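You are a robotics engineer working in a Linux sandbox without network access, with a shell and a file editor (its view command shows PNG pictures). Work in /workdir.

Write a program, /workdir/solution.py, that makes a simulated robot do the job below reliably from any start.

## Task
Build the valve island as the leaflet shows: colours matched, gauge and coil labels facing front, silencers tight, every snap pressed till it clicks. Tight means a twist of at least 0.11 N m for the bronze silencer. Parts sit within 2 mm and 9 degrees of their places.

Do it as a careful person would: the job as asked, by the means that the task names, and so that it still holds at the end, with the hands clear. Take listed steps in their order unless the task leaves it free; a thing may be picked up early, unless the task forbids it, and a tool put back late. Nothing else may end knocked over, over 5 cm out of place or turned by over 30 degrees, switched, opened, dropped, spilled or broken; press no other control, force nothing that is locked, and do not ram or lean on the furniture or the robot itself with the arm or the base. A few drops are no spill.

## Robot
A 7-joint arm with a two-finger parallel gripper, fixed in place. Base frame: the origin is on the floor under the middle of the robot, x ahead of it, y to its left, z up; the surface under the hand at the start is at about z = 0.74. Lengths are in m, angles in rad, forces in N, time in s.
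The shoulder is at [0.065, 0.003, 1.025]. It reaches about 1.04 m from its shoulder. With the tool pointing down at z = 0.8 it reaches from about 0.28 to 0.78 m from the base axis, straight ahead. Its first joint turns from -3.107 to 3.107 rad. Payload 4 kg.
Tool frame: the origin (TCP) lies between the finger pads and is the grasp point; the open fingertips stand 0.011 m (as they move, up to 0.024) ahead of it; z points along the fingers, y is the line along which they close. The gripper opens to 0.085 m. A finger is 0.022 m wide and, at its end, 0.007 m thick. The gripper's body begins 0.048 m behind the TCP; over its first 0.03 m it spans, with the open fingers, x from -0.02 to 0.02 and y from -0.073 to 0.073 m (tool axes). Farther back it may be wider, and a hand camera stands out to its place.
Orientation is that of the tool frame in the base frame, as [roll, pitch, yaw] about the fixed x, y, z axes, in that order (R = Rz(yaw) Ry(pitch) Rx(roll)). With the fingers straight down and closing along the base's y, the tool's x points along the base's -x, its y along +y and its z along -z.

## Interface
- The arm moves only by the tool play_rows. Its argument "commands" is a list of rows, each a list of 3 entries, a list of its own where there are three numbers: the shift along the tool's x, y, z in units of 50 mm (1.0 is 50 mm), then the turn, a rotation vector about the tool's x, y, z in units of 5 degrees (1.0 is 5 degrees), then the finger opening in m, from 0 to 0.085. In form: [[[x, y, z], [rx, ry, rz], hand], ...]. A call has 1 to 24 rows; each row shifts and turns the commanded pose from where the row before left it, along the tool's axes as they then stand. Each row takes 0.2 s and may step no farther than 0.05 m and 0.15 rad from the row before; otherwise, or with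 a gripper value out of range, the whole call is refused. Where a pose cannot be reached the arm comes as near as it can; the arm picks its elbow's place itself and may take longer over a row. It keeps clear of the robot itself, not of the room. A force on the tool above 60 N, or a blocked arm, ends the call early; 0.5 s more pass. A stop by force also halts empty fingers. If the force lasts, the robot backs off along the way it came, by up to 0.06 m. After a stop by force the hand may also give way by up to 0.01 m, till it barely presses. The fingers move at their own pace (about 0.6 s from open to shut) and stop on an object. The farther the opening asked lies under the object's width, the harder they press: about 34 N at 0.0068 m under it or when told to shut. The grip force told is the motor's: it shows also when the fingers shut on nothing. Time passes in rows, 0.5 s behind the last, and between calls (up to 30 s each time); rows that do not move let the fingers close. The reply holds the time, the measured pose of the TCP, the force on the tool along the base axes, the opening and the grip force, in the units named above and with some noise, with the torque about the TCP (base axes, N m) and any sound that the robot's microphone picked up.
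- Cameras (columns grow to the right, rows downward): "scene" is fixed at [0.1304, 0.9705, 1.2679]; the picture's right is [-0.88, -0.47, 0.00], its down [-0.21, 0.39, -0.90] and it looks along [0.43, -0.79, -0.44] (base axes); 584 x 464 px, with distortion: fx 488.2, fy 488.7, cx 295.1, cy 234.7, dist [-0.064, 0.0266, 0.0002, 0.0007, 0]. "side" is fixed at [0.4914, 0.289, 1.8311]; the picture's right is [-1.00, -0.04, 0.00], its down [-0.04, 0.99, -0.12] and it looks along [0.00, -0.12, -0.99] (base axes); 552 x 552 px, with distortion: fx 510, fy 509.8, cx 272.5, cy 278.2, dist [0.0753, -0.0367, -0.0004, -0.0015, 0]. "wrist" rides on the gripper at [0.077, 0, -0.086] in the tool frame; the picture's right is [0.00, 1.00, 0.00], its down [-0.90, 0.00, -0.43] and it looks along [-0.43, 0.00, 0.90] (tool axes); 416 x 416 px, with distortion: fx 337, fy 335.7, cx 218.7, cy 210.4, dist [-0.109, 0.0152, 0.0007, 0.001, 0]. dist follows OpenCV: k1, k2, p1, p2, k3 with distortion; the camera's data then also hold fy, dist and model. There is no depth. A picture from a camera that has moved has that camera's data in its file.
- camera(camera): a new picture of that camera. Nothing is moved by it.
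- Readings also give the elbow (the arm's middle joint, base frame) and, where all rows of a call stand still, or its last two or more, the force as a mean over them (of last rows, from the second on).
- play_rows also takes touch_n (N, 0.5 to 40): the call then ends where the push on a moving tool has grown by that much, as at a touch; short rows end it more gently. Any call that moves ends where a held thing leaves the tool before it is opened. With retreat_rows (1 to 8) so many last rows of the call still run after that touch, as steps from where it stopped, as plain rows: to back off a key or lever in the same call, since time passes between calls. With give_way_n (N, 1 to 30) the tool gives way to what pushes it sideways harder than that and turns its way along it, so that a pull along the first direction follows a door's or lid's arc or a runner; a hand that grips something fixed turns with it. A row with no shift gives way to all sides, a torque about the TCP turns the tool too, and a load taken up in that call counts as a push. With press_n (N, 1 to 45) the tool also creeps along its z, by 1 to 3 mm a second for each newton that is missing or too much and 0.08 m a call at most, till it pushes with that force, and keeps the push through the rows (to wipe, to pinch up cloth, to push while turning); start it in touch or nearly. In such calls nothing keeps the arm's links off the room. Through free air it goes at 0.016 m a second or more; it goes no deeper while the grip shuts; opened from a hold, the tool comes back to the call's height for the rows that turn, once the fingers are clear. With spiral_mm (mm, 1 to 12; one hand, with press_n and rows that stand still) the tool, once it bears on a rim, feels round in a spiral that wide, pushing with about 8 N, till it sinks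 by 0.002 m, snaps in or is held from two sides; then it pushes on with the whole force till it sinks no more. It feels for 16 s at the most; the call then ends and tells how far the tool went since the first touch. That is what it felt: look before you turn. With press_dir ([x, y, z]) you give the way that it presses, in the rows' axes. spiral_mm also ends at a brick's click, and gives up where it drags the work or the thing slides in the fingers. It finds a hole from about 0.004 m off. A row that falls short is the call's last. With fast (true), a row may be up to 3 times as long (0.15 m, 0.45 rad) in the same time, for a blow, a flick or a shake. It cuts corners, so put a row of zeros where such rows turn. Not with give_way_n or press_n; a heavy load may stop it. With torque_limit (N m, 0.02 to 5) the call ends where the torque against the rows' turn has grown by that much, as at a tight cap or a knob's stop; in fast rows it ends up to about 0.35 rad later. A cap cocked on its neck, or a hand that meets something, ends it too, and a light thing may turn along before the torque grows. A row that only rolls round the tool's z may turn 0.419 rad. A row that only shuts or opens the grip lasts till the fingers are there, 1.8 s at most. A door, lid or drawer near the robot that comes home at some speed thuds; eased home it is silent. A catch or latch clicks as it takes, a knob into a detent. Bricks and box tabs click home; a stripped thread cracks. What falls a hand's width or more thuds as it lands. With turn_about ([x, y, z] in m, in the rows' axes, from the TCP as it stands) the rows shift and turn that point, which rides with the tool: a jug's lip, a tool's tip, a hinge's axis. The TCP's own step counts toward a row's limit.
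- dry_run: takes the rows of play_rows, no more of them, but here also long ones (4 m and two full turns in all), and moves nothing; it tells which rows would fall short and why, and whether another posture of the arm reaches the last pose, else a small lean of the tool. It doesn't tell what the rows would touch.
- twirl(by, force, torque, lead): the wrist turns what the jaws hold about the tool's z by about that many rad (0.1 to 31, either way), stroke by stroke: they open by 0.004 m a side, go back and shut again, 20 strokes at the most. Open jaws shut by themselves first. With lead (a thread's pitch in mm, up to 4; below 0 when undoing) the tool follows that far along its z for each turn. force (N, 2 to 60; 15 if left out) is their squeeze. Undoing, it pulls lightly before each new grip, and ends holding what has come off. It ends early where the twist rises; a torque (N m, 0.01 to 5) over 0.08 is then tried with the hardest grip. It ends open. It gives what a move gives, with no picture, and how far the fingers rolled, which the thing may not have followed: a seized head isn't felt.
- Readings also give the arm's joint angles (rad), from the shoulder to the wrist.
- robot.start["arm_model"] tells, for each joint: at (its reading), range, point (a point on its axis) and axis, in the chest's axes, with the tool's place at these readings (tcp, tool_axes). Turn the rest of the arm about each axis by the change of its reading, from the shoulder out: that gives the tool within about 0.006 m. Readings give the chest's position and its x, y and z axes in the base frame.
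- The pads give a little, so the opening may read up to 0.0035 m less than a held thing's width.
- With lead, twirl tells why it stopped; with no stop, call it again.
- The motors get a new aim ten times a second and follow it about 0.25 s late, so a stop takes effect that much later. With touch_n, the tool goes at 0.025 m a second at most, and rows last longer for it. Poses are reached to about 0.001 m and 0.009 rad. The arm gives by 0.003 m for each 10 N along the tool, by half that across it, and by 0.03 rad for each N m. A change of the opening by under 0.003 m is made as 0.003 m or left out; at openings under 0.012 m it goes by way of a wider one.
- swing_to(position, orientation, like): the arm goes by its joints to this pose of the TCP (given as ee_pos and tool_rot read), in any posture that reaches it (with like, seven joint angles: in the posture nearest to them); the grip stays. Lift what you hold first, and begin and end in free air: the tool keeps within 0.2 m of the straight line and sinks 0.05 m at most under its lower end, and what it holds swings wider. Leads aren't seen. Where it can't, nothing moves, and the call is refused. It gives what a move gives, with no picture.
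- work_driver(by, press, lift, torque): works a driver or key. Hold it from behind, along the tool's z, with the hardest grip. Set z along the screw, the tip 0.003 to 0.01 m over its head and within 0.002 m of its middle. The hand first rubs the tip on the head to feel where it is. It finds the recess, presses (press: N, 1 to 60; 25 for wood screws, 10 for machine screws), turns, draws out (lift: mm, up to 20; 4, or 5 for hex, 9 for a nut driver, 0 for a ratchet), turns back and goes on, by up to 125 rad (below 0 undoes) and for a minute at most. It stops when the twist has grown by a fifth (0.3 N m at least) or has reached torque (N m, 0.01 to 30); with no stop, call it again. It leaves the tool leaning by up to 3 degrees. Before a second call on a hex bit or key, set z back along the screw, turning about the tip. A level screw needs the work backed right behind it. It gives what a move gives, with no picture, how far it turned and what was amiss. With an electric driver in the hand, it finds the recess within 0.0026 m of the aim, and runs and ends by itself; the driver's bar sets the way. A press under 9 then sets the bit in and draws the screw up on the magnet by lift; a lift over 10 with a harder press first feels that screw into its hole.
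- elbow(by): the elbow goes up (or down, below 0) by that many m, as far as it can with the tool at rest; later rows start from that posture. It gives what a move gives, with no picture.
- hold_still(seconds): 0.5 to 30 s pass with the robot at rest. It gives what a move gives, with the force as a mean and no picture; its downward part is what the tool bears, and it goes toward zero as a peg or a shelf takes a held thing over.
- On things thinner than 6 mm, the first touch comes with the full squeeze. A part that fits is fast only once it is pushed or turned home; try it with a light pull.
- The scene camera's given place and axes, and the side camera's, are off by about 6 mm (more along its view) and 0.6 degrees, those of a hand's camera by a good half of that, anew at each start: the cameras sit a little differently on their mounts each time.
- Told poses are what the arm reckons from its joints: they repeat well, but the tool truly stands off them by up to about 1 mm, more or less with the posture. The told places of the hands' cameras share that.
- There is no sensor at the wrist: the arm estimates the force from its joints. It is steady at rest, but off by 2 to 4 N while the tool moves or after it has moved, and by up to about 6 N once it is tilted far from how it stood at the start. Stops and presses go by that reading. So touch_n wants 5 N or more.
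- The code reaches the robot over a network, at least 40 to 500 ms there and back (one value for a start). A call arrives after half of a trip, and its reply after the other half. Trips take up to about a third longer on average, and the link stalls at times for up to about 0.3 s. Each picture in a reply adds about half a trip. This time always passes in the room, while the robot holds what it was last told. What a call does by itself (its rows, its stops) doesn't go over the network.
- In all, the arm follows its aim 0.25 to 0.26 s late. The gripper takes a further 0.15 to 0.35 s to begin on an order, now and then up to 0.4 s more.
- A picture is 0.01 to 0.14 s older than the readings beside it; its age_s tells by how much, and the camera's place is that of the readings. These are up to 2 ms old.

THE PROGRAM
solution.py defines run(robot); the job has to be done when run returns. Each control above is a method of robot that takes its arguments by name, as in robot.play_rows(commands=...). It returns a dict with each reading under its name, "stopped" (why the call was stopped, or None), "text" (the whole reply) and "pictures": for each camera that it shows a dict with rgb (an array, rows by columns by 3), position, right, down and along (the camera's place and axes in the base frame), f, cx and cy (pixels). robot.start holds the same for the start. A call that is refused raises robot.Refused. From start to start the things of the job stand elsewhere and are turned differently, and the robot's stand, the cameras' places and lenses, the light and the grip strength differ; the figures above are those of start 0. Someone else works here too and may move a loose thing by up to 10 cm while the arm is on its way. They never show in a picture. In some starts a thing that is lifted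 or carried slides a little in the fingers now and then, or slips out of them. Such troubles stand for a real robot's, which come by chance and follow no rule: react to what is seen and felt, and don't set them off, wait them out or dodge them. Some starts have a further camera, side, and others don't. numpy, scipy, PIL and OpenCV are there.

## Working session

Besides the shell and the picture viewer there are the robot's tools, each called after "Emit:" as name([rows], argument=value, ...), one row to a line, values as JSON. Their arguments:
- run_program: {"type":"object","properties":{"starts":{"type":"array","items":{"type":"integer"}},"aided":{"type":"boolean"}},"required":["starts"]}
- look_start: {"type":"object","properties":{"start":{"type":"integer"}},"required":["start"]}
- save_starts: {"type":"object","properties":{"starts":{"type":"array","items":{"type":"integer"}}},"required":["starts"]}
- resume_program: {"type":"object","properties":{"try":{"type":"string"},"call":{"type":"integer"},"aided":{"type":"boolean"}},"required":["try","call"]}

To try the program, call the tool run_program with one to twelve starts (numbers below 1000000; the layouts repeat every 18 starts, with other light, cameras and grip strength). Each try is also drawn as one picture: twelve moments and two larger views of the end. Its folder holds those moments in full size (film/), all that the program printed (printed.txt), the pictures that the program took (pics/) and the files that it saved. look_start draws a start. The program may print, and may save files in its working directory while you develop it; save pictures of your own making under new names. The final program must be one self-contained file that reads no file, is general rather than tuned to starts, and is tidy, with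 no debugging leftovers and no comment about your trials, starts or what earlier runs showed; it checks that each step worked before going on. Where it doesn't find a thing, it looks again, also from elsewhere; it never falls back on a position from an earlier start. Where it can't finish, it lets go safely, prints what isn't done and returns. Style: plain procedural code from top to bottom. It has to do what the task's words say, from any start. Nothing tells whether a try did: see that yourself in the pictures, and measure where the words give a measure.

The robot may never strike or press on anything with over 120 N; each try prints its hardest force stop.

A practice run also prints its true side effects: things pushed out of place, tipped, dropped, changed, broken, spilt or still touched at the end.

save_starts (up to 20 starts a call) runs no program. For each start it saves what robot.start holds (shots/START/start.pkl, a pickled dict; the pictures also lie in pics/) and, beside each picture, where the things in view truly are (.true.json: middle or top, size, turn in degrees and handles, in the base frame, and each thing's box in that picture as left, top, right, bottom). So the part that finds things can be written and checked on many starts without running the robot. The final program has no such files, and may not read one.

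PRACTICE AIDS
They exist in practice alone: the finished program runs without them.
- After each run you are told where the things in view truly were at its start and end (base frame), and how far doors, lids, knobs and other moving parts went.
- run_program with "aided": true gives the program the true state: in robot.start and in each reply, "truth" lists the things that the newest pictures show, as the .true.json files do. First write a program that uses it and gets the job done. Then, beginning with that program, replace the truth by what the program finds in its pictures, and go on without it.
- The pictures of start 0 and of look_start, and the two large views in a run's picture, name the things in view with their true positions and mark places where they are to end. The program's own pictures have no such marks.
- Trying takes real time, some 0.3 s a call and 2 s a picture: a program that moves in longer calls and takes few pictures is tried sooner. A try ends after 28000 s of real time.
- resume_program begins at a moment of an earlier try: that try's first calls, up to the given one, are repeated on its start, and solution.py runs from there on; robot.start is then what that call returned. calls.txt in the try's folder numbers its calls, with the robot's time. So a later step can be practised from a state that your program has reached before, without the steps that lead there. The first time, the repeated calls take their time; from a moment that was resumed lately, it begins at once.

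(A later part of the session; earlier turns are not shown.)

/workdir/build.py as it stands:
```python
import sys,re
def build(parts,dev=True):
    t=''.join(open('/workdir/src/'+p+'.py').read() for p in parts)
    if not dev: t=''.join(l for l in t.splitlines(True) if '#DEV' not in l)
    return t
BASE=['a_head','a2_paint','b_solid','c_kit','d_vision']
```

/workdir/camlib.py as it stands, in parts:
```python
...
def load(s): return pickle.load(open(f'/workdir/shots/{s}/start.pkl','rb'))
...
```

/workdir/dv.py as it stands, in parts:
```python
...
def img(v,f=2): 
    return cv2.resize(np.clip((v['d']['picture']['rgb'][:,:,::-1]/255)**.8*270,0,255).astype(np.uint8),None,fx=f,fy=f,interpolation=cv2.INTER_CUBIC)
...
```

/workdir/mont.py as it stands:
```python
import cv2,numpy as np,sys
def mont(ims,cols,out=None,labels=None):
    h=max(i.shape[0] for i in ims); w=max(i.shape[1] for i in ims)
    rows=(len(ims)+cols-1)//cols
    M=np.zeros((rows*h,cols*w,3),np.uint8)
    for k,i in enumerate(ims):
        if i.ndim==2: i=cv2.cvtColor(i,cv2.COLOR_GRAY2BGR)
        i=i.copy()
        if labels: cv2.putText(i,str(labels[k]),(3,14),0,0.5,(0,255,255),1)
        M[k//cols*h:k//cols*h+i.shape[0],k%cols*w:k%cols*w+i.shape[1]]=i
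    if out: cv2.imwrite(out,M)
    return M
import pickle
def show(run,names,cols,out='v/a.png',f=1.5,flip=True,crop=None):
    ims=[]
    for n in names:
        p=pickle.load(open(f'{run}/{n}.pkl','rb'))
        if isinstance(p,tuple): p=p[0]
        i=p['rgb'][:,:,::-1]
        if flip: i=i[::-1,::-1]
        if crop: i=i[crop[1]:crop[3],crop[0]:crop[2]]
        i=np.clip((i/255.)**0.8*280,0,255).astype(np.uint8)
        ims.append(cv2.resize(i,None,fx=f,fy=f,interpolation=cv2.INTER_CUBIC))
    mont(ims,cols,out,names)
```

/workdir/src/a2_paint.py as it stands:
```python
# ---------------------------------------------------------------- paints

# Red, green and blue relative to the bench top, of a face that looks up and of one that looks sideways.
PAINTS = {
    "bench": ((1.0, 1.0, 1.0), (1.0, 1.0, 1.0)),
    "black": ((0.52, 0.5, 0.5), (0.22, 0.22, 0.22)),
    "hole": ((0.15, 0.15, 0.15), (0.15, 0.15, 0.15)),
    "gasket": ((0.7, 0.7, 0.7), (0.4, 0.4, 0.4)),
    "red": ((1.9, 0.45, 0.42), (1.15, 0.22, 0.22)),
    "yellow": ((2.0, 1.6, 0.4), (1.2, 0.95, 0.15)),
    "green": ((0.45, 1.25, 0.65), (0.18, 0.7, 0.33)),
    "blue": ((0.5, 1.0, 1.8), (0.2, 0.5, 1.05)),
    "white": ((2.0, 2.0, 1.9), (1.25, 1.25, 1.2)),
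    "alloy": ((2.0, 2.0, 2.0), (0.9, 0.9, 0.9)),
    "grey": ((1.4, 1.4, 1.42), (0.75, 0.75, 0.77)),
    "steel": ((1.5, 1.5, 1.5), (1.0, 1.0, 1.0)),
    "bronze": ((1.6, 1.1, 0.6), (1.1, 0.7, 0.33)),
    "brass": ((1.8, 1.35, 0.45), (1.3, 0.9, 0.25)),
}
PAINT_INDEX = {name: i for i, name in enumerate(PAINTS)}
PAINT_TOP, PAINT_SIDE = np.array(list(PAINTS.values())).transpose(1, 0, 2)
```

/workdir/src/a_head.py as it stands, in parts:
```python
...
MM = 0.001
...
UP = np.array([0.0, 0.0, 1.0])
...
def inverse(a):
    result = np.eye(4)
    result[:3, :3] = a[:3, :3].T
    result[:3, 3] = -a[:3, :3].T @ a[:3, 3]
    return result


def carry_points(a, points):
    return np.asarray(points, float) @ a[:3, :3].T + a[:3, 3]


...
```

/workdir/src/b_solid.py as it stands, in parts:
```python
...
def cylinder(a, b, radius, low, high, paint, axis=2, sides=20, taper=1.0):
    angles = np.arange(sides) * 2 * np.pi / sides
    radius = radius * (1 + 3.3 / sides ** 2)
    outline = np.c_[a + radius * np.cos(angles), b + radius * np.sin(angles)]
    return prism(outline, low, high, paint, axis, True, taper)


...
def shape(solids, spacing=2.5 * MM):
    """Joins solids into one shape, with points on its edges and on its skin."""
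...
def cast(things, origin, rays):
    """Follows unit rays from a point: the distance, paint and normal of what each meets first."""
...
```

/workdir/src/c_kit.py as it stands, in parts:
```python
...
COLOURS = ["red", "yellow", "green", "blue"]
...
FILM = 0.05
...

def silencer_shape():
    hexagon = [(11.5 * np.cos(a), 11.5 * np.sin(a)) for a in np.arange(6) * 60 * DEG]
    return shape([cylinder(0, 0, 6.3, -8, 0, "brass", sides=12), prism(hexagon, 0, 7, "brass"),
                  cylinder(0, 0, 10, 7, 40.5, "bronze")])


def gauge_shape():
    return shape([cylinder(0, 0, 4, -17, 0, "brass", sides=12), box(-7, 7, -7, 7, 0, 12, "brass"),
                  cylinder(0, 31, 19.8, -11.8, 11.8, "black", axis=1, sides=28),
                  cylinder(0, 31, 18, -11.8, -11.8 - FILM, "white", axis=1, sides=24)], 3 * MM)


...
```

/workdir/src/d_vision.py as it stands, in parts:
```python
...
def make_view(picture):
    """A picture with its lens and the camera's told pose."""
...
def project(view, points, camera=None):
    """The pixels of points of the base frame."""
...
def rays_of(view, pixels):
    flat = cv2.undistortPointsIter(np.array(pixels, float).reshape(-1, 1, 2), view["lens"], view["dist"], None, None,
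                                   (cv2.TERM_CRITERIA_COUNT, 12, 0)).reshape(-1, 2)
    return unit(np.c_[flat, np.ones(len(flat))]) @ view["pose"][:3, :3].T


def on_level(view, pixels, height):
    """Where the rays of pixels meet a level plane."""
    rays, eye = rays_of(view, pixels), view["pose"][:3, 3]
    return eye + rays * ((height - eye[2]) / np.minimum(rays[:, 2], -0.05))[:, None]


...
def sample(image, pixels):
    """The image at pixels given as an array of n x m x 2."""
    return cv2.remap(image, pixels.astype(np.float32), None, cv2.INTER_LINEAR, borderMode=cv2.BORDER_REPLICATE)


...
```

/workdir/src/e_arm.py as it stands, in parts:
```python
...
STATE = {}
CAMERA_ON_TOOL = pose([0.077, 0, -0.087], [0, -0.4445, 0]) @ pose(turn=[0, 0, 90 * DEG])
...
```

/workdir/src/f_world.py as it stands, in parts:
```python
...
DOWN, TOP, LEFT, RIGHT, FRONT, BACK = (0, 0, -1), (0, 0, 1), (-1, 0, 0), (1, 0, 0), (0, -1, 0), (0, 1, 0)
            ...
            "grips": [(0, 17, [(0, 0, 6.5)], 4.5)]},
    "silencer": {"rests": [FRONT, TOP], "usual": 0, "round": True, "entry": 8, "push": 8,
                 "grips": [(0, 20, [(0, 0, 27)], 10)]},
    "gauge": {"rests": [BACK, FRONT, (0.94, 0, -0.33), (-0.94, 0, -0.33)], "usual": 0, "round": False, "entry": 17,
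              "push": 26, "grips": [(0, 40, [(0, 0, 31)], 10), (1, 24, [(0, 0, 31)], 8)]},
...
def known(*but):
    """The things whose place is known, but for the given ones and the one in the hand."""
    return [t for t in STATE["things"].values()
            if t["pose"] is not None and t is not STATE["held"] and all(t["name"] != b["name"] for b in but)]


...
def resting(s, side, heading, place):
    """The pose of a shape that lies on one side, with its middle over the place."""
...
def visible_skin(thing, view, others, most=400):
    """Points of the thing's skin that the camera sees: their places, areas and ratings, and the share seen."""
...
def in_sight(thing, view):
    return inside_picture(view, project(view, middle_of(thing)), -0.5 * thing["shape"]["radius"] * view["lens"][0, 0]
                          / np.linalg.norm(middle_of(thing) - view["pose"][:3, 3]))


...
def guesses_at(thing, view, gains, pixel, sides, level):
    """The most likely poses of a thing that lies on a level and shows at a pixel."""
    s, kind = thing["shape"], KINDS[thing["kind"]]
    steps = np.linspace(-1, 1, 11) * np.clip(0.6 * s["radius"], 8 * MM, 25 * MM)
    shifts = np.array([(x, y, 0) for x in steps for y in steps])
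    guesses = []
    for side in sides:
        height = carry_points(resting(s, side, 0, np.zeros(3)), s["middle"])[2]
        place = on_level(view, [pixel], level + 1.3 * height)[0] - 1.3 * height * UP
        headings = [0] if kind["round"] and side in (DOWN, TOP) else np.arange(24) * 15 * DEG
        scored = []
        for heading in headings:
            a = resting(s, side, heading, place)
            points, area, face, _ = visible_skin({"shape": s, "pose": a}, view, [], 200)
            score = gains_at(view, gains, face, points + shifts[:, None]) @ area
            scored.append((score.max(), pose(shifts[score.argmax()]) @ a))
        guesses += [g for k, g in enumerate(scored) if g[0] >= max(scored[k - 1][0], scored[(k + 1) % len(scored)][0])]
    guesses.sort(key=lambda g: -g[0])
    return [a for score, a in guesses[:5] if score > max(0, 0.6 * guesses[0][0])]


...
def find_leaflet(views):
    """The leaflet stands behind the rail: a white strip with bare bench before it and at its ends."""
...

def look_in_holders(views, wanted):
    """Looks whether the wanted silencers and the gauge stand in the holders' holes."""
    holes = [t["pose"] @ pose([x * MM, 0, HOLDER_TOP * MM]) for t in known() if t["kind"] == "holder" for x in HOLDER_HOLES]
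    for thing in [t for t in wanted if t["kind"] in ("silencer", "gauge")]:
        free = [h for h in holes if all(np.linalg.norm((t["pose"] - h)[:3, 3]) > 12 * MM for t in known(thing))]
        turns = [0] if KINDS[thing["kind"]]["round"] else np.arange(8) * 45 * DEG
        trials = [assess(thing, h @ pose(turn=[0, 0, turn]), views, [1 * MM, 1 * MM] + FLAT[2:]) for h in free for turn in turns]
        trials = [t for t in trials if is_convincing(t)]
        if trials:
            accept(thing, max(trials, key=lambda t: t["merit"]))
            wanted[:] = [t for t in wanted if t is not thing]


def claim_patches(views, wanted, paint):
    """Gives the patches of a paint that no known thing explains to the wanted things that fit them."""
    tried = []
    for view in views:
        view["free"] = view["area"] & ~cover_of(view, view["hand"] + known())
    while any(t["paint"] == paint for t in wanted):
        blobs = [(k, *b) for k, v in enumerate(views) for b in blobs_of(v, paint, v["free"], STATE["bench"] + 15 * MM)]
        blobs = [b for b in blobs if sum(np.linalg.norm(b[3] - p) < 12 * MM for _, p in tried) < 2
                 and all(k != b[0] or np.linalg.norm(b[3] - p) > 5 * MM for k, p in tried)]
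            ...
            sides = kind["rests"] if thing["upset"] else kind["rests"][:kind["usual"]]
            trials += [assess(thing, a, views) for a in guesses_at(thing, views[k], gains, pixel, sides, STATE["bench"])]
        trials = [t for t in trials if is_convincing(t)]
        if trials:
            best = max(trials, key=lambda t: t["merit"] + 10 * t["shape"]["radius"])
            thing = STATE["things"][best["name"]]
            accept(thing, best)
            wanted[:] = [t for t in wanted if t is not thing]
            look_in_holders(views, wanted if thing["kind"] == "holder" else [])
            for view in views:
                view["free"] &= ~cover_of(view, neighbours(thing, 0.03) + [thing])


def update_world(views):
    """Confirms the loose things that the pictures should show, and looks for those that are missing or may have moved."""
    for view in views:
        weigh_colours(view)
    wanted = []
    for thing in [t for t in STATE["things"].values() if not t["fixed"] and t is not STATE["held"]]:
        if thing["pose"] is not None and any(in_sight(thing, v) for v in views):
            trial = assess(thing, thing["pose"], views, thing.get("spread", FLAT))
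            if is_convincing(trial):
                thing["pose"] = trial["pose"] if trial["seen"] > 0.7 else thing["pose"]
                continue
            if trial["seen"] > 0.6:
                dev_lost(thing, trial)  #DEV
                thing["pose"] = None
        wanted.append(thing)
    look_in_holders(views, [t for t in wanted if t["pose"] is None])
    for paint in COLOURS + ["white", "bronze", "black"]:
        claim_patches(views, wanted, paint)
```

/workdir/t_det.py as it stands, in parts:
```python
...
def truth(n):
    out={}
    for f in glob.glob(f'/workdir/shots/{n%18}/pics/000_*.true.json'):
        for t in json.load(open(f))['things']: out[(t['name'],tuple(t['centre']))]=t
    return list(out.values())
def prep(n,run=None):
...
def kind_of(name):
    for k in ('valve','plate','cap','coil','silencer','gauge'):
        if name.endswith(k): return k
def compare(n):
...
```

View /workdir/v/det2.png

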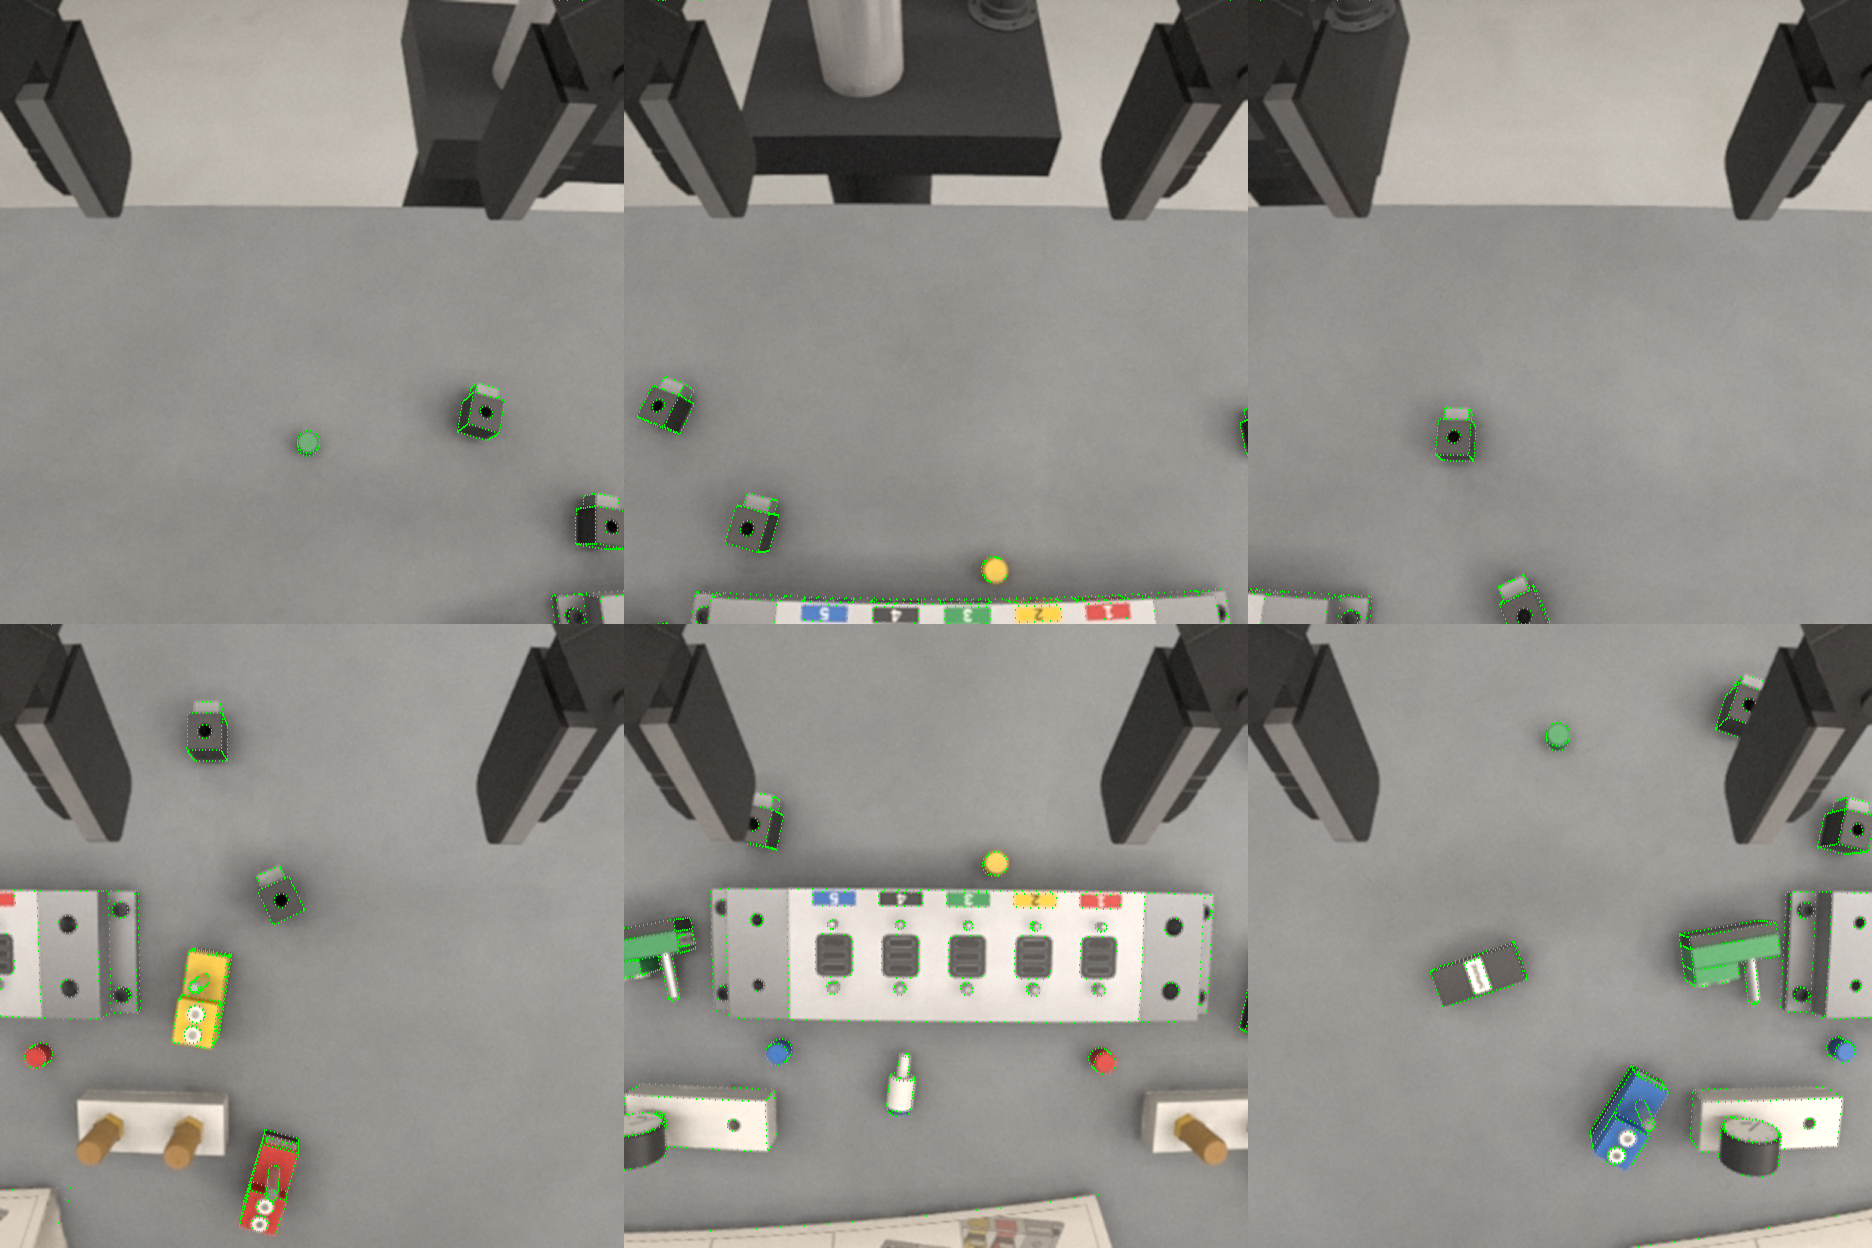

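```bash
cd /workdir && ls runs/004_start9 runs/005_start9 | tr '\n' ' '; python - <<'EOF'
exec(open('/workdir/t_det.py').read().split("if __name__")[0])
for n in range(18):
    tr=truth(n)
    print(n,[(t['name'][-8:],t['yaw']) for t in tr if kind_of(t['name']) in('gauge','silencer','plate')], 'coils',[t['yaw'] for t in tr if kind_of(t['name'])=='coil'], 'valves',[(t['yaw'],t['tilt']) for t in tr if kind_of(t['name'])=='valve'])
EOF
```

```text
runs/004_start9: blank0.pkl calls.txt cap0.pkl coil0.pkl coil1.pkl coil2.pkl film film.png fit0.pkl fit1.pkl gauge0.pkl gauge1.pkl man_a0.pkl man_a1.pkl man_a2.pkl man_a3.pkl man_a4.pkl man_b0.pkl man_b1.pkl man_b2.pkl pics printed.txt sil0.pkl solution.py valve0.pkl valve1.pkl valve2.pkl valve3.pkl valve4.pkl  runs/005_start9: blank_c0.pkl blank_c1.pkl blank_c2.pkl calls.txt cap_c0.pkl cap_c1.pkl cap_c2.pkl coil_c0.pkl coil_c1.pkl coil_c2.pkl film film.png fit_c0.pkl gauge_c0.pkl gauge_c1.pkl gauge_c2.pkl hand_s0.pkl hand_s1.pkl hand_s2.pkl hand_s3.pkl hand_w0.pkl hand_w1.pkl hand_w2.pkl hand_w3.pkl man_c0.pkl man_c1.pkl man_c10.pkl man_c11.pkl man_c12.pkl man_c13.pkl man_c2.pkl man_c3.pkl man_c4.pkl man_c5.pkl man_c6.pkl man_c7.pkl man_c8.pkl man_c9.pkl pics printed.txt sil_c0.pkl sil_c1.pkl solution.py valve_c0.pkl valve_c1.pkl valve_c2.pkl 0 [('ng plate', 174.0), ('silencer', -90.0), ('silencer', -90.0), ('re gauge', -90.0)] coils [-109.0, -49.0, -113.0, -105.0] valves [(-82.0, 0), (-76.0, 0), (-81.0, 0), (-85.0, 0)]
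1 [('ng plate', -5.0), ('silencer', -90.0), ('silencer', -90.0), ('re gauge', -90.0)] coils [-122.0, -126.0, -71.0, -98.0] valves [(-93.0, 0), (-111.0, 0), (-96.0, 0), (-81.0, 0)]
2 [('ng plate', -161.0), ('silencer', -90.0), ('silencer', -90.0), ('re gauge', -90.0)] coils [-66.0, -90.0, -101.0, -107.0] valves [(-105.0, 0), (-99.0, 0), (-172.0, 90), (-119.0, 0)]
3 [('ng plate', 21.0), ('silencer', -90.0), ('silencer', -90.0), ('re gauge', -90.0)] coils [-87.0, -108.0, -110.0, -82.0] valves [(-94.0, 0), (-105.0, 0), (-95.0, 0), (-80.0, 0)]
4 [('ng plate', 112.0), ('silencer', -90.0), ('silencer', -90.0), ('re gauge', -90.0)] coils [-84.0, -69.0, -88.0, -110.0] valves [(-90.0, 0), (-99.0, 0), (-87.0, 0), (-107.0, 0)]
5 [('ng plate', 128.0), ('silencer', -90.0), ('silencer', -90.0), ('re gauge', -90.0)] coils [-51.0, -87.0, -125.0, -73.0] valves [(-40.0, 90), (-91.0, 0), (-115.0, 0), (-90.0, 0)]
6 [('ng plate', -87.0), ('silencer', -90.0), ('silencer', -90.0), ('re gauge', -90.0)] coils [-81.0, -87.0, -65.0, -94.0] valves [(-88.0, 90), (-75.0, 0), (142.0, 90), (-102.0, 0)]
7 [('ng plate', 24.0), ('silencer', -90.0), ('silencer', -90.0), ('re gauge', -90.0)] coils [-64.0, -87.0, -76.0, -83.0] valves [(-113.0, 0), (-88.0, 0), (-75.0, 0), (-111.0, 0)]
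8 [('ng plate', -174.0), ('silencer', -90.0), ('silencer', -90.0), ('re gauge', -90.0)] coils [-49.0, -55.0, -70.0, -100.0] valves [(-99.0, 0), (-110.0, 0), (-53.0, 0), (-80.0, 0)]
9 [('ng plate', -162.0), ('silencer', -90.0), ('silencer', -90.0), ('re gauge', -90.0)] coils [-114.0, -96.0, -88.0, -76.0] valves [(-84.0, 0), (-80.0, 0), (-101.0, 0), (-107.0, 0)]
10 [('ng plate', -177.0), ('silencer', -90.0), ('silencer', -90.0), ('re gauge', -90.0)] coils [-93.0, -117.0, -98.0, -88.0] valves [(-77.0, 0), (120.0, 90), (-92.0, 0), (-69.0, 0)]
11 [('ng plate', 113.0), ('silencer', -90.0), ('silencer', -90.0), ('re gauge', -90.0)] coils [-110.0, -102.0, -109.0, -99.0] valves [(-91.0, 0), (-115.0, 0), (-71.0, 0), (33.0, 90)]
12 [('ng plate', 141.0), ('silencer', -90.0), ('silencer', -90.0), ('re gauge', -90.0)] coils [-81.0, -75.0, -60.0, -64.0] valves [(-145.0, 90), (-85.0, 0), (-90.0, 0), (-156.0, 90)]
13 [('ng plate', 19.0), ('silencer', -90.0), ('silencer', -90.0), ('re gauge', -90.0)] coils [-91.0, -113.0, -69.0, -116.0] valves [(-68.0, 0), (-110.0, 0), (-68.0, 0), (-92.0, 0)]
14 [('ng plate', -119.0), ('silencer', -90.0), ('silencer', -90.0), ('re gauge', -90.0)] coils [-54.0, -108.0, -90.0, -114.0] valves [(-123.0, 0), (-130.0, 0), (-82.0, 0), (5.0, 90)]
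15 [('ng plate', -119.0), ('silencer', -90.0), ('silencer', -90.0), ('re gauge', -90.0)] coils [51.0, -58.0, -60.0, -122.0] valves [(-98.0, 0), (-99.0, 0), (-49.0, 90), (-103.0, 0)]
16 [('ng plate', -131.0), ('silencer', -90.0), ('silencer', -90.0), ('re gauge', -90.0)] coils [2.0, -121.0, -99.0, -122.0] valves [(-85.0, 0), (-96.0, 0), (101.0, 90), (7.0, 90)]
17 [('ng plate', -167.0), ('silencer', -90.0), ('silencer', -90.0), ('re gauge', -90.0)] coils [-117.0, -97.0, -123.0, -165.0] valves [(-99.0, 0), (73.0, 90), (-90.0, 0), (-120.0, 0)]
```

```bash
cd /workdir && python - <<'EOF'
exec(open('/workdir/dv.py').read())
ims=[]
import pickle
for run,n in [('004','sil0'),('005','sil_c0'),('005','sil_c1')]:
    p=pickle.load(open(f'runs/{run}_start9/{n}.pkl','rb'))
    if isinstance(p,tuple): p=p[0]
    v=make_view(p); v['d']={'picture':p}
    v['pose']=v['told']@inverse(CAMERA_ON_TOOL)@pickle.load(open('runs/007_start9/cal.pkl','rb'))[0] if False else v['told']
    ims.append(img(v,1.6)[::-1,::-1])
mont(ims,3,'v/a.png')
print(type(pickle.load(open('runs/007_start9/cal.pkl','rb'))), pickle.load(open('runs/007_start9/cal.pkl','rb')))
EOF
```

```text
<class 'tuple'> (array([[ 0.0023, -0.9065, -0.4222,  0.08  ],
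       [ 1.    ,  0.0044, -0.0041,  0.0001],
       [ 0.0055, -0.4221,  0.9065, -0.0939],
       [ 0.    ,  0.    ,  0.    ,  1.    ]]), array([[ 0.    ,  1.    ,  0.    ,  0.5853],
       [-1.    ,  0.    ,  0.    ,  0.1503],
       [ 0.    ,  0.    ,  1.    ,  0.7407],
       [ 0.    ,  0.    ,  0.    ,  1.    ]]))
```

View /workdir/v/a.png

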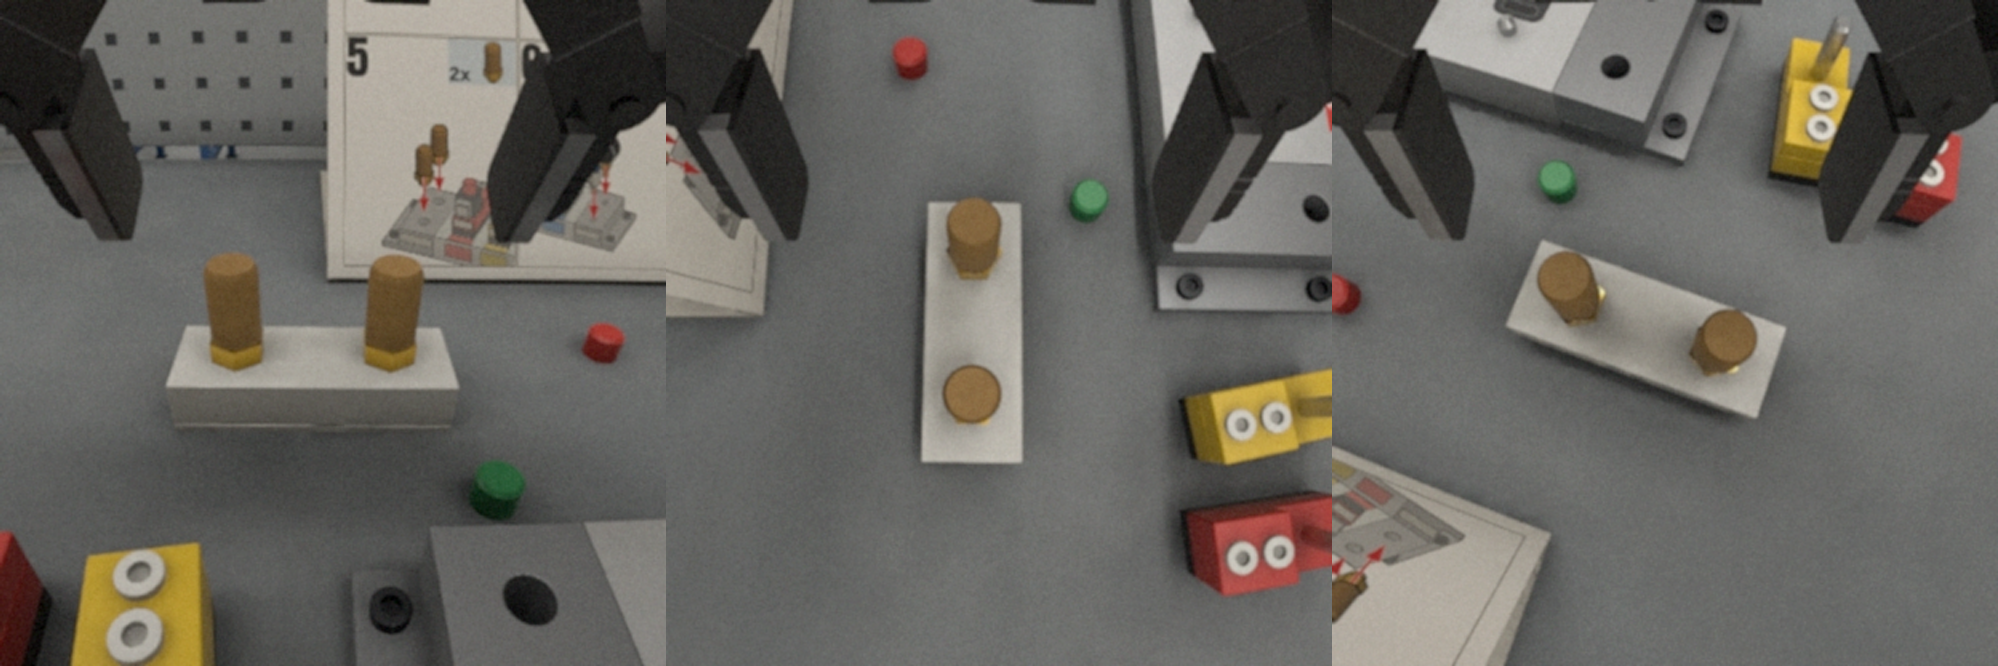

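```bash
cd /workdir && python - <<'EOF'
import re
p='src/c_kit.py';s=open(p).read()
a=s.index('def silencer_shape');b=s.index('def gauge_shape')
s=s[:a]+'''def silencer_shape():
    return shape([cylinder(0, 0, 6.3, -8, 0, "brass", sides=12), cylinder(0, 0, 10.5, 0, 7, "brass"),
                  cylinder(0, 0, 10, 7, 39, "bronze"), cylinder(0, 0, 10, 39, 40.5, "bronze", taper=0.85)])


'''+s[b:]
open(p,'w').write(s)
p='src/f_world.py';s=open(p).read()
s=s.replace('"silencer": {"rests": [FRONT, TOP], "usual": 0,','"silencer": {"rests": [DOWN, FRONT, TOP], "usual": 1, "stand": 16,')
s=s.replace('"gauge": {"rests": [BACK, FRONT, (0.94, 0, -0.33), (-0.94, 0, -0.33)], "usual": 0,','"gauge": {"rests": [DOWN, BACK, FRONT, (0.94, 0, -0.33), (-0.94, 0, -0.33)], "usual": 1, "stand": 7,')
a=s.index('def look_in_holders');b=s.index('def claim_patches')
s=s[:a]+s[b:]
s=s.replace('''            look_in_holders(views, wanted if thing["kind"] == "holder" else [])
''','')
s=s.replace('''    look_in_holders(views, [t for t in wanted if t["pose"] is None])
    for paint in COLOURS + ["white", "bronze", "black"]:''','''    for paint in ["bronze"] + COLOURS + ["black", "white"]:''')
s=s.replace('''        height = carry_points(resting(s, side, 0, np.zeros(3)), s["middle"])[2]
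        place = on_level(view, [pixel], level + 1.3 * height)[0] - 1.3 * height * UP
''','''        height = carry_points(resting(s, side, 0, np.zeros(3)), s["middle"])[2]
        stand = kind.get("stand", 0) * MM * (side == DOWN)
        place = on_level(view, [pixel], level + stand + 1.3 * height)[0] - 1.3 * height * UP
''')
open(p,'w').write(s)
EOF
cat > t_paint.py <<'EOF'
exec(open('/workdir/t_det.py').read().split("if __name__")[0])
out={}
for n in map(int,sys.argv[2:]):
    vs=prep(n); find_leaflet(vs[:6]); update_world(vs)
    print('==',n)
    for l in compare(n): print('   ',l)
    pickle.dump({k:t['pose'] for k,t in STATE['things'].items()},open(f'/tmp/world{n}.pkl','wb'))
    for v in vs:
        for t in known():
            if t['kind']=='leaflet' or not in_sight(t,v): continue
            P,A,(pa,up),sh=visible_skin(t,v,v['hand']+known(t),2000)
            if len(P)<5: continue
            px=project(v,P); c=sample(v['colour'],px[None])[0]
            # keep interior only
            ok=np.ones(len(P),bool)
            for d in [(2,0),(-2,0),(0,2),(0,-2)]:
                dd,pp,nn=cast(known(),v['pose'][:3,3],rays_of(v,px+d)); ok&=(pp==pa)&((nn[:,2]>.5)==(up>0))
            for a,u,cc in zip(pa[ok],up[ok],c[ok]): out.setdefault((t['kind'],list(PAINTS)[a],u),{}).setdefault(n,[]).append(cc)
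pickle.dump(out,open(sys.argv[1],'wb'))
EOF
(python t_paint.py /tmp/pa.pkl 1 2 6 8 10 > /tmp/a.txt 2>&1 & python t_paint.py /tmp/pb.pkl 12 14 15 16 17 > /tmp/b.txt 2>&1; wait; cat /tmp/a.txt /tmp/b.txt | grep -v ^cal | grep -v "tilt=90")
python - <<'EOF'
import pickle,numpy as np
np.set_printoptions(precision=2,suppress=True)
a=pickle.load(open('/tmp/pa.pkl','rb'));b=pickle.load(open('/tmp/pb.pkl','rb'))
for k in sorted(set(a)|set(b),key=lambda k:(k[1],k[2],k[0])):
    d={**a.get(k,{}),**b.get(k,{})}
    m=np.array([np.median(v,0) for v in d.values() if len(v)>10])
    if len(m): print(k[1],'top' if k[2] else 'side',k[0],len(m),np.median(m,0),'lum range',m.mean(1).min().round(2),m.mean(1).max().round(2))
EOF
```

```text
== 1
    holder 1 [0.766 0.35  0.752] (0.91, 0.78, 0.79)
    holder 2 [ 0.766 -0.05   0.752] (0.9, 0.64, 0.86)
    fitting [ 0.589 -0.08   0.749] (0.83, 0.84, 0.99)
== 2
    holder 1 [0.765 0.305 0.753] (0.63, 0.69, 0.79)
    holder 2 [ 0.765 -0.1    0.753] (0.86, 0.69, 0.88)
    fitting [0.734 0.055 0.75 ] (0.71, 0.83, 1.0)
== 6
    holder 1 [0.716 0.35  0.752] (0.83, 0.8, 0.77)
    holder 2 [ 0.715 -0.05   0.752] (0.87, 0.77, 0.83)
    fitting [0.523 0.03  0.749] (0.69, 0.55, 0.97)
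== 8
    holder 1 [0.716 0.449 0.752] (0.84, 0.75, 0.78)
    holder 2 [0.715 0.049 0.752] (0.88, 0.78, 0.79)
    fitting [0.751 0.224 0.749] (0.81, 0.83, 1.0)
== 10
    holder 1 [0.716 0.4   0.752] (0.96, 0.8, 0.78)
    holder 2 [0.715 0.    0.752] (0.84, 0.81, 0.79)
    blanking plate d=[-0.   2.1  0.4] dyaw=-1 tilt=0 (0.86, 0.89, 1.0)
    coil 1 d=[ 0.2  2.3 -0.1] dyaw=0 tilt=0 (0.86, 0.92, 1.0)
    fitting [0.679 0.222 0.749] (0.79, 0.9, 1.0)
== 12
    holder 1 [0.767 0.399 0.753] (0.92, 0.77, 0.8)
    holder 2 [ 0.766 -0.001  0.753] (0.83, 0.74, 0.83)
    silencer 1 d=[ 1.8 -0.8  1. ] dyaw=0 tilt=0 (0.79, 1.03, 1.0)
    silencer 2 d=[ 1.7 -0.9  1. ] dyaw=0 tilt=0 (0.57, 0.98, 1.0)
    MISSING blanking plate
    coil 2 d=[ 1.8 -0.5  0.8] dyaw=-1 tilt=0 (0.84, 0.9, 1.0)
    fitting [0.763 0.097 0.75 ] (0.95, 0.93, 1.0)
== 14
    holder 1 [0.765 0.15  0.752] (0.81, 0.75, 0.79)
    holder 2 [ 0.766 -0.25   0.752] (0.65, 0.77, 0.81)
    fitting [ 0.464 -0.236  0.75 ] (1.0, 0.89, 1.0)
    MISSING blue cap
== 15
    blue valve d=[0.9 1.5 1. ] dyaw=-0 tilt=0 (0.87, 0.87, 1.0)
    holder 1 [0.765 0.25  0.753] (0.74, 0.74, 0.66)
    holder 2 [ 0.765 -0.149  0.753] (0.75, 0.68, 0.82)
    gauge d=[0.2 2.  0.5] dyaw=0 tilt=0 (0.71, 0.78, 1.0)
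    blanking plate d=[1.1 1.7 1. ] dyaw=0 tilt=0 (0.93, 0.92, 1.0)
    fitting [ 0.856 -0.197  0.75 ] (0.77, 0.72, 1.0)
== 16
    holder 1 [0.715 0.401 0.752] (0.83, 0.8, 0.79)
    holder 2 [0.715 0.001 0.752] (0.88, 0.8, 0.8)
    coil 3 d=[10.8 -1.2  0.5] dyaw=180 tilt=0 (0.57, 0.74, 1.0)
    fitting [0.678 0.205 0.75 ] (0.82, 0.86, 1.0)
== 17
    red valve d=[2.4 0.6 0.2] dyaw=1 tilt=0 (0.78, 0.85, 1.0)
    holder 1 [0.717 0.399 0.752] (0.93, 0.81, 0.77)
    holder 2 [ 0.716 -0.001  0.752] (0.72, 0.83, 0.8)
    silencer 1 d=[ 2.3 -0.2 -0.1] dyaw=0 tilt=0 (0.77, 1.01, 1.0)
    silencer 2 d=[ 2.2 -0.6 -0.1] dyaw=0 tilt=0 (0.64, 1.0, 1.0)
    coil 1 d=[ 2.5 -0.3 -0.3] dyaw=-1 tilt=0 (0.98, 0.93, 1.0)
    coil 2 d=[ 2.2  0.4 -0.3] dyaw=0 tilt=0 (0.94, 0.93, 1.0)
    fitting [0.729 0.174 0.749] (0.9, 0.86, 1.0)
    green cap d=[ 1.9 -0.1 -1.2] dyaw=0 tilt=0 (0.91, 0.72, 1.0)
    MISSING blue cap
alloy side rail 10 [0.66 0.65 0.64] lum range 0.59 0.71
alloy top rail 10 [1.79 1.75 1.74] lum range 1.72 1.83
black side coil 10 [0.24 0.23 0.23] lum range 0.21 0.29
black side gauge 7 [0.33 0.29 0.26] lum range 0.23 0.35
black side plate 6 [0.23 0.22 0.22] lum range 0.2 0.26
black side valve 10 [0.17 0.16 0.16] lum range 0.12 0.22
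black top coil 10 [0.64 0.62 0.61] lum range 0.59 0.64
black top gauge 10 [0.45 0.43 0.43] lum range 0.4 0.48
black top plate 9 [0.57 0.55 0.54] lum range 0.48 0.65
black top rail 10 [0.58 0.56 0.57] lum range 0.54 0.6
black top valve 8 [0.57 0.55 0.54] lum range 0.42 0.62
blue side cap 5 [0.21 0.36 0.67] lum range 0.39 0.5
blue side fitting 4 [0.17 0.28 0.47] lum range 0.25 0.46
blue side valve 8 [0.24 0.44 0.75] lum range 0.28 0.58
blue top cap 8 [0.58 0.92 1.53] lum range 0.93 1.11
blue top fitting 2 [0.37 0.6  0.97] lum range 0.61 0.69
blue top rail 10 [0.61 0.98 1.59] lum range 1.01 1.11
blue top valve 10 [0.54 0.87 1.44] lum range 0.83 1.03
brass side silencer 7 [1.27 0.99 0.46] lum range 0.88 0.94
bronze side silencer 10 [0.89 0.65 0.37] lum range 0.62 0.68
bronze top silencer 10 [1.28 0.94 0.55] lum range 0.87 0.99
gasket top rail 10 [0.64 0.62 0.62] lum range 0.59 0.65
green side cap 7 [0.21 0.49 0.3 ] lum range 0.3 0.38
green side valve 10 [0.23 0.53 0.32] lum range 0.31 0.47
green top cap 10 [0.55 1.22 0.71] lum range 0.73 0.93
green top rail 10 [0.63 1.34 0.79] lum range 0.87 0.99
green top valve 10 [0.56 1.13 0.7 ] lum range 0.74 0.91
grey side coil 10 [0.57 0.56 0.56] lum range 0.48 0.71
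grey side rail 3 [0.53 0.53 0.53] lum range 0.45 0.65
grey top coil 10 [1.23 1.21 1.19] lum range 1.15 1.28
grey top rail 10 [1.34 1.32 1.32] lum range 1.25 1.38
hole top coil 10 [0.04 0.04 0.04] lum range 0.03 0.06
hole top rail 10 [0.3  0.3  0.31] lum range 0.28 0.35
red side cap 7 [0.74 0.23 0.21] lum range 0.35 0.5
red side valve 5 [0.79 0.26 0.24] lum range 0.34 0.5
red top cap 10 [1.71 0.6  0.56] lum range 0.85 1.09
red top rail 10 [1.69 0.62 0.57] lum range 0.92 1.03
red top valve 10 [1.54 0.5  0.45] lum range 0.73 0.93
steel side rail 10 [0.87 0.85 0.83] lum range 0.8 0.88
steel side valve 10 [0.59 0.68 0.52] lum range 0.55 0.77
steel top rail 10 [1.23 1.21 1.19] lum range 1.11 1.33
steel top valve 9 [1.44 1.42 1.4 ] lum range 1.29 1.47
white side fitting 7 [0.98 0.95 0.91] lum range 0.72 1.52
white side gauge 10 [1.29 1.25 1.19] lum range 1.19 1.29
white side holder 10 [0.91 0.88 0.84] lum range 0.84 0.9
white side valve 2 [0.74 0.7  0.66] lum range 0.68 0.72
white top fitting 10 [1.89 1.83 1.75] lum range 1.73 1.88
white top holder 10 [1.79 1.73 1.65] lum range 1.69 1.76
white top plate 9 [1.65 1.58 1.51] lum range 1.52 1.77
white top valve 10 [1.66 1.59 1.53] lum range 1.45 1.71
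yellow side cap 7 [0.76 0.59 0.18] lum range 0.38 0.71
yellow side valve 9 [0.86 0.66 0.17] lum range 0.52 0.63
yellow top cap 10 [2.02 1.62 0.54] lum range 1.29 1.48
yellow top rail 10 [1.94 1.57 0.5 ] lum range 1.29 1.41
yellow top valve 10 [1.86 1.5  0.51] lum range 1.19 1.37
```

```bash
cd /workdir && python - <<'EOF'
p='src/a2_paint.py';s=open(p).read()
a=s.index('    "black"');b=s.index('}\nPAINT_INDEX')
s=s[:a]+'''    "black": ((0.58, 0.56, 0.55), (0.23, 0.22, 0.22)),
    "hole": ((0.12, 0.12, 0.12), (0.1, 0.1, 0.1)),
    "gasket": ((0.64, 0.62, 0.62), (0.4, 0.4, 0.4)),
    "red": ((1.65, 0.55, 0.5), (0.77, 0.24, 0.22)),
    "yellow": ((1.94, 1.56, 0.51), (0.83, 0.64, 0.17)),
    "green": ((0.56, 1.2, 0.72), (0.22, 0.52, 0.31)),
    "blue": ((0.57, 0.92, 1.5), (0.22, 0.41, 0.72)),
    "white": ((1.8, 1.73, 1.65), (0.95, 0.92, 0.88)),
    "dial": ((1.8, 1.73, 1.65), (1.29, 1.25, 1.19)),
    "alloy": ((1.79, 1.75, 1.74), (0.66, 0.65, 0.64)),
    "grey": ((1.3, 1.28, 1.27), (0.56, 0.55, 0.55)),
    "steel": ((1.35, 1.33, 1.3), (0.8, 0.8, 0.78)),
    "bronze": ((1.28, 0.94, 0.55), (0.89, 0.65, 0.37)),
    "brass": ((1.7, 1.3, 0.55), (1.2, 0.92, 0.4)),
'''+s[b:]
open(p,'w').write(s)
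p='src/c_kit.py';s=open(p).read()
s=s.replace('-11.8 - FILM, "white", axis=1','-11.8 - FILM, "dial", axis=1')
open(p,'w').write(s)
EOF
(python t_det.py 12 14 > /tmp/a.txt 2>&1 & python t_det.py 16 17 > /tmp/b.txt 2>&1; wait; cat /tmp/a.txt /tmp/b.txt | grep -v ^cal| grep -v "tilt=90")
python - <<'EOF'
exec(open('/workdir/t_det.py').read().split("if __name__")[0])
for n,k in [(12,'plate'),(14,'blue coil cap'),(17,'blue coil cap'),(16,'solenoid')]:
    print(n,[(t['centre'],t['yaw']) for t in truth(n) if k in t['name']])
import cv2
mont([cv2.resize(cv2.imread(f'v/det{n}.png')[624:],None,fx=.8,fy=.8) for n in (12,14,17)],1,'v/a.png')
EOF
```

```text
== 12 1.7 4.2 14.9 leaflet [0.083 0.218 0.   ] -1.2
    holder 1 [0.766 0.399 0.753] (0.82, 0.82, 0.8)
    holder 2 [ 0.766 -0.001  0.753] (0.84, 0.79, 0.83)
    silencer 1 d=[ 1.8 -0.9  1. ] dyaw=0 tilt=0 (0.82, 0.97, 1.0)
    silencer 2 d=[ 1.6 -1.   1. ] dyaw=0 tilt=0 (0.59, 0.94, 1.0)
    MISSING blanking plate
    coil 2 d=[ 1.8 -0.5  0.8] dyaw=-1 tilt=0 (0.84, 0.92, 1.0)
    fitting [0.763 0.097 0.75 ] (0.94, 0.86, 1.0)
== 14 1.7 4.4 11.1 leaflet [-0.085  0.238 -0.   ] -6.4
    holder 1 [0.765 0.15  0.752] (0.78, 0.83, 0.79)
    holder 2 [ 0.765 -0.25   0.752] (0.85, 0.81, 0.82)
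    fitting [ 0.464 -0.236  0.75 ] (1.0, 0.85, 1.0)
    MISSING blue cap
== 16 1.6 4.2 9.9 leaflet [0.059 0.252 0.   ] 0.1
    holder 1 [0.715 0.401 0.752] (0.81, 0.83, 0.79)
    holder 2 [0.715 0.001 0.752] (0.85, 0.82, 0.8)
    fitting [0.678 0.205 0.75 ] (0.85, 0.82, 1.0)
== 17 1.6 4.2 10.8 leaflet [-0.031  0.217  0.   ] 3.2
    red valve d=[2.4 0.6 0.2] dyaw=2 tilt=0 (0.82, 0.84, 1.0)
    holder 1 [0.717 0.399 0.752] (0.81, 0.84, 0.78)
    holder 2 [ 0.716 -0.001  0.752] (0.83, 0.82, 0.8)
    silencer 1 d=[ 2.1 -0.2 -0.1] dyaw=0 tilt=0 (0.8, 0.93, 1.0)
    silencer 2 d=[ 2.1 -0.5 -0.1] dyaw=0 tilt=0 (0.66, 0.97, 1.0)
    coil 1 d=[ 2.5 -0.3 -0.3] dyaw=-1 tilt=0 (0.98, 0.94, 1.0)
    coil 2 d=[ 2.2  0.4 -0.3] dyaw=0 tilt=0 (0.94, 0.94, 1.0)
    fitting [0.729 0.175 0.749] (0.88, 0.85, 1.0)
    green cap d=[ 1.9 -0.1 -1.2] dyaw=0 tilt=0 (0.91, 0.8, 1.0)
    MISSING blue cap
12 [([0.411, 0.177, 0.748], 141.0)]
14 [([0.483, -0.019, 0.747], -142.0)]
17 [([0.382, 0.208, 0.747], 39.0)]
16 [([0.451, 0.523, 0.754], 2.0), ([0.382, 0.35, 0.754], -121.0), ([0.409, -0.005, 0.754], -99.0), ([0.531, -0.057, 0.754], -122.0)]
```

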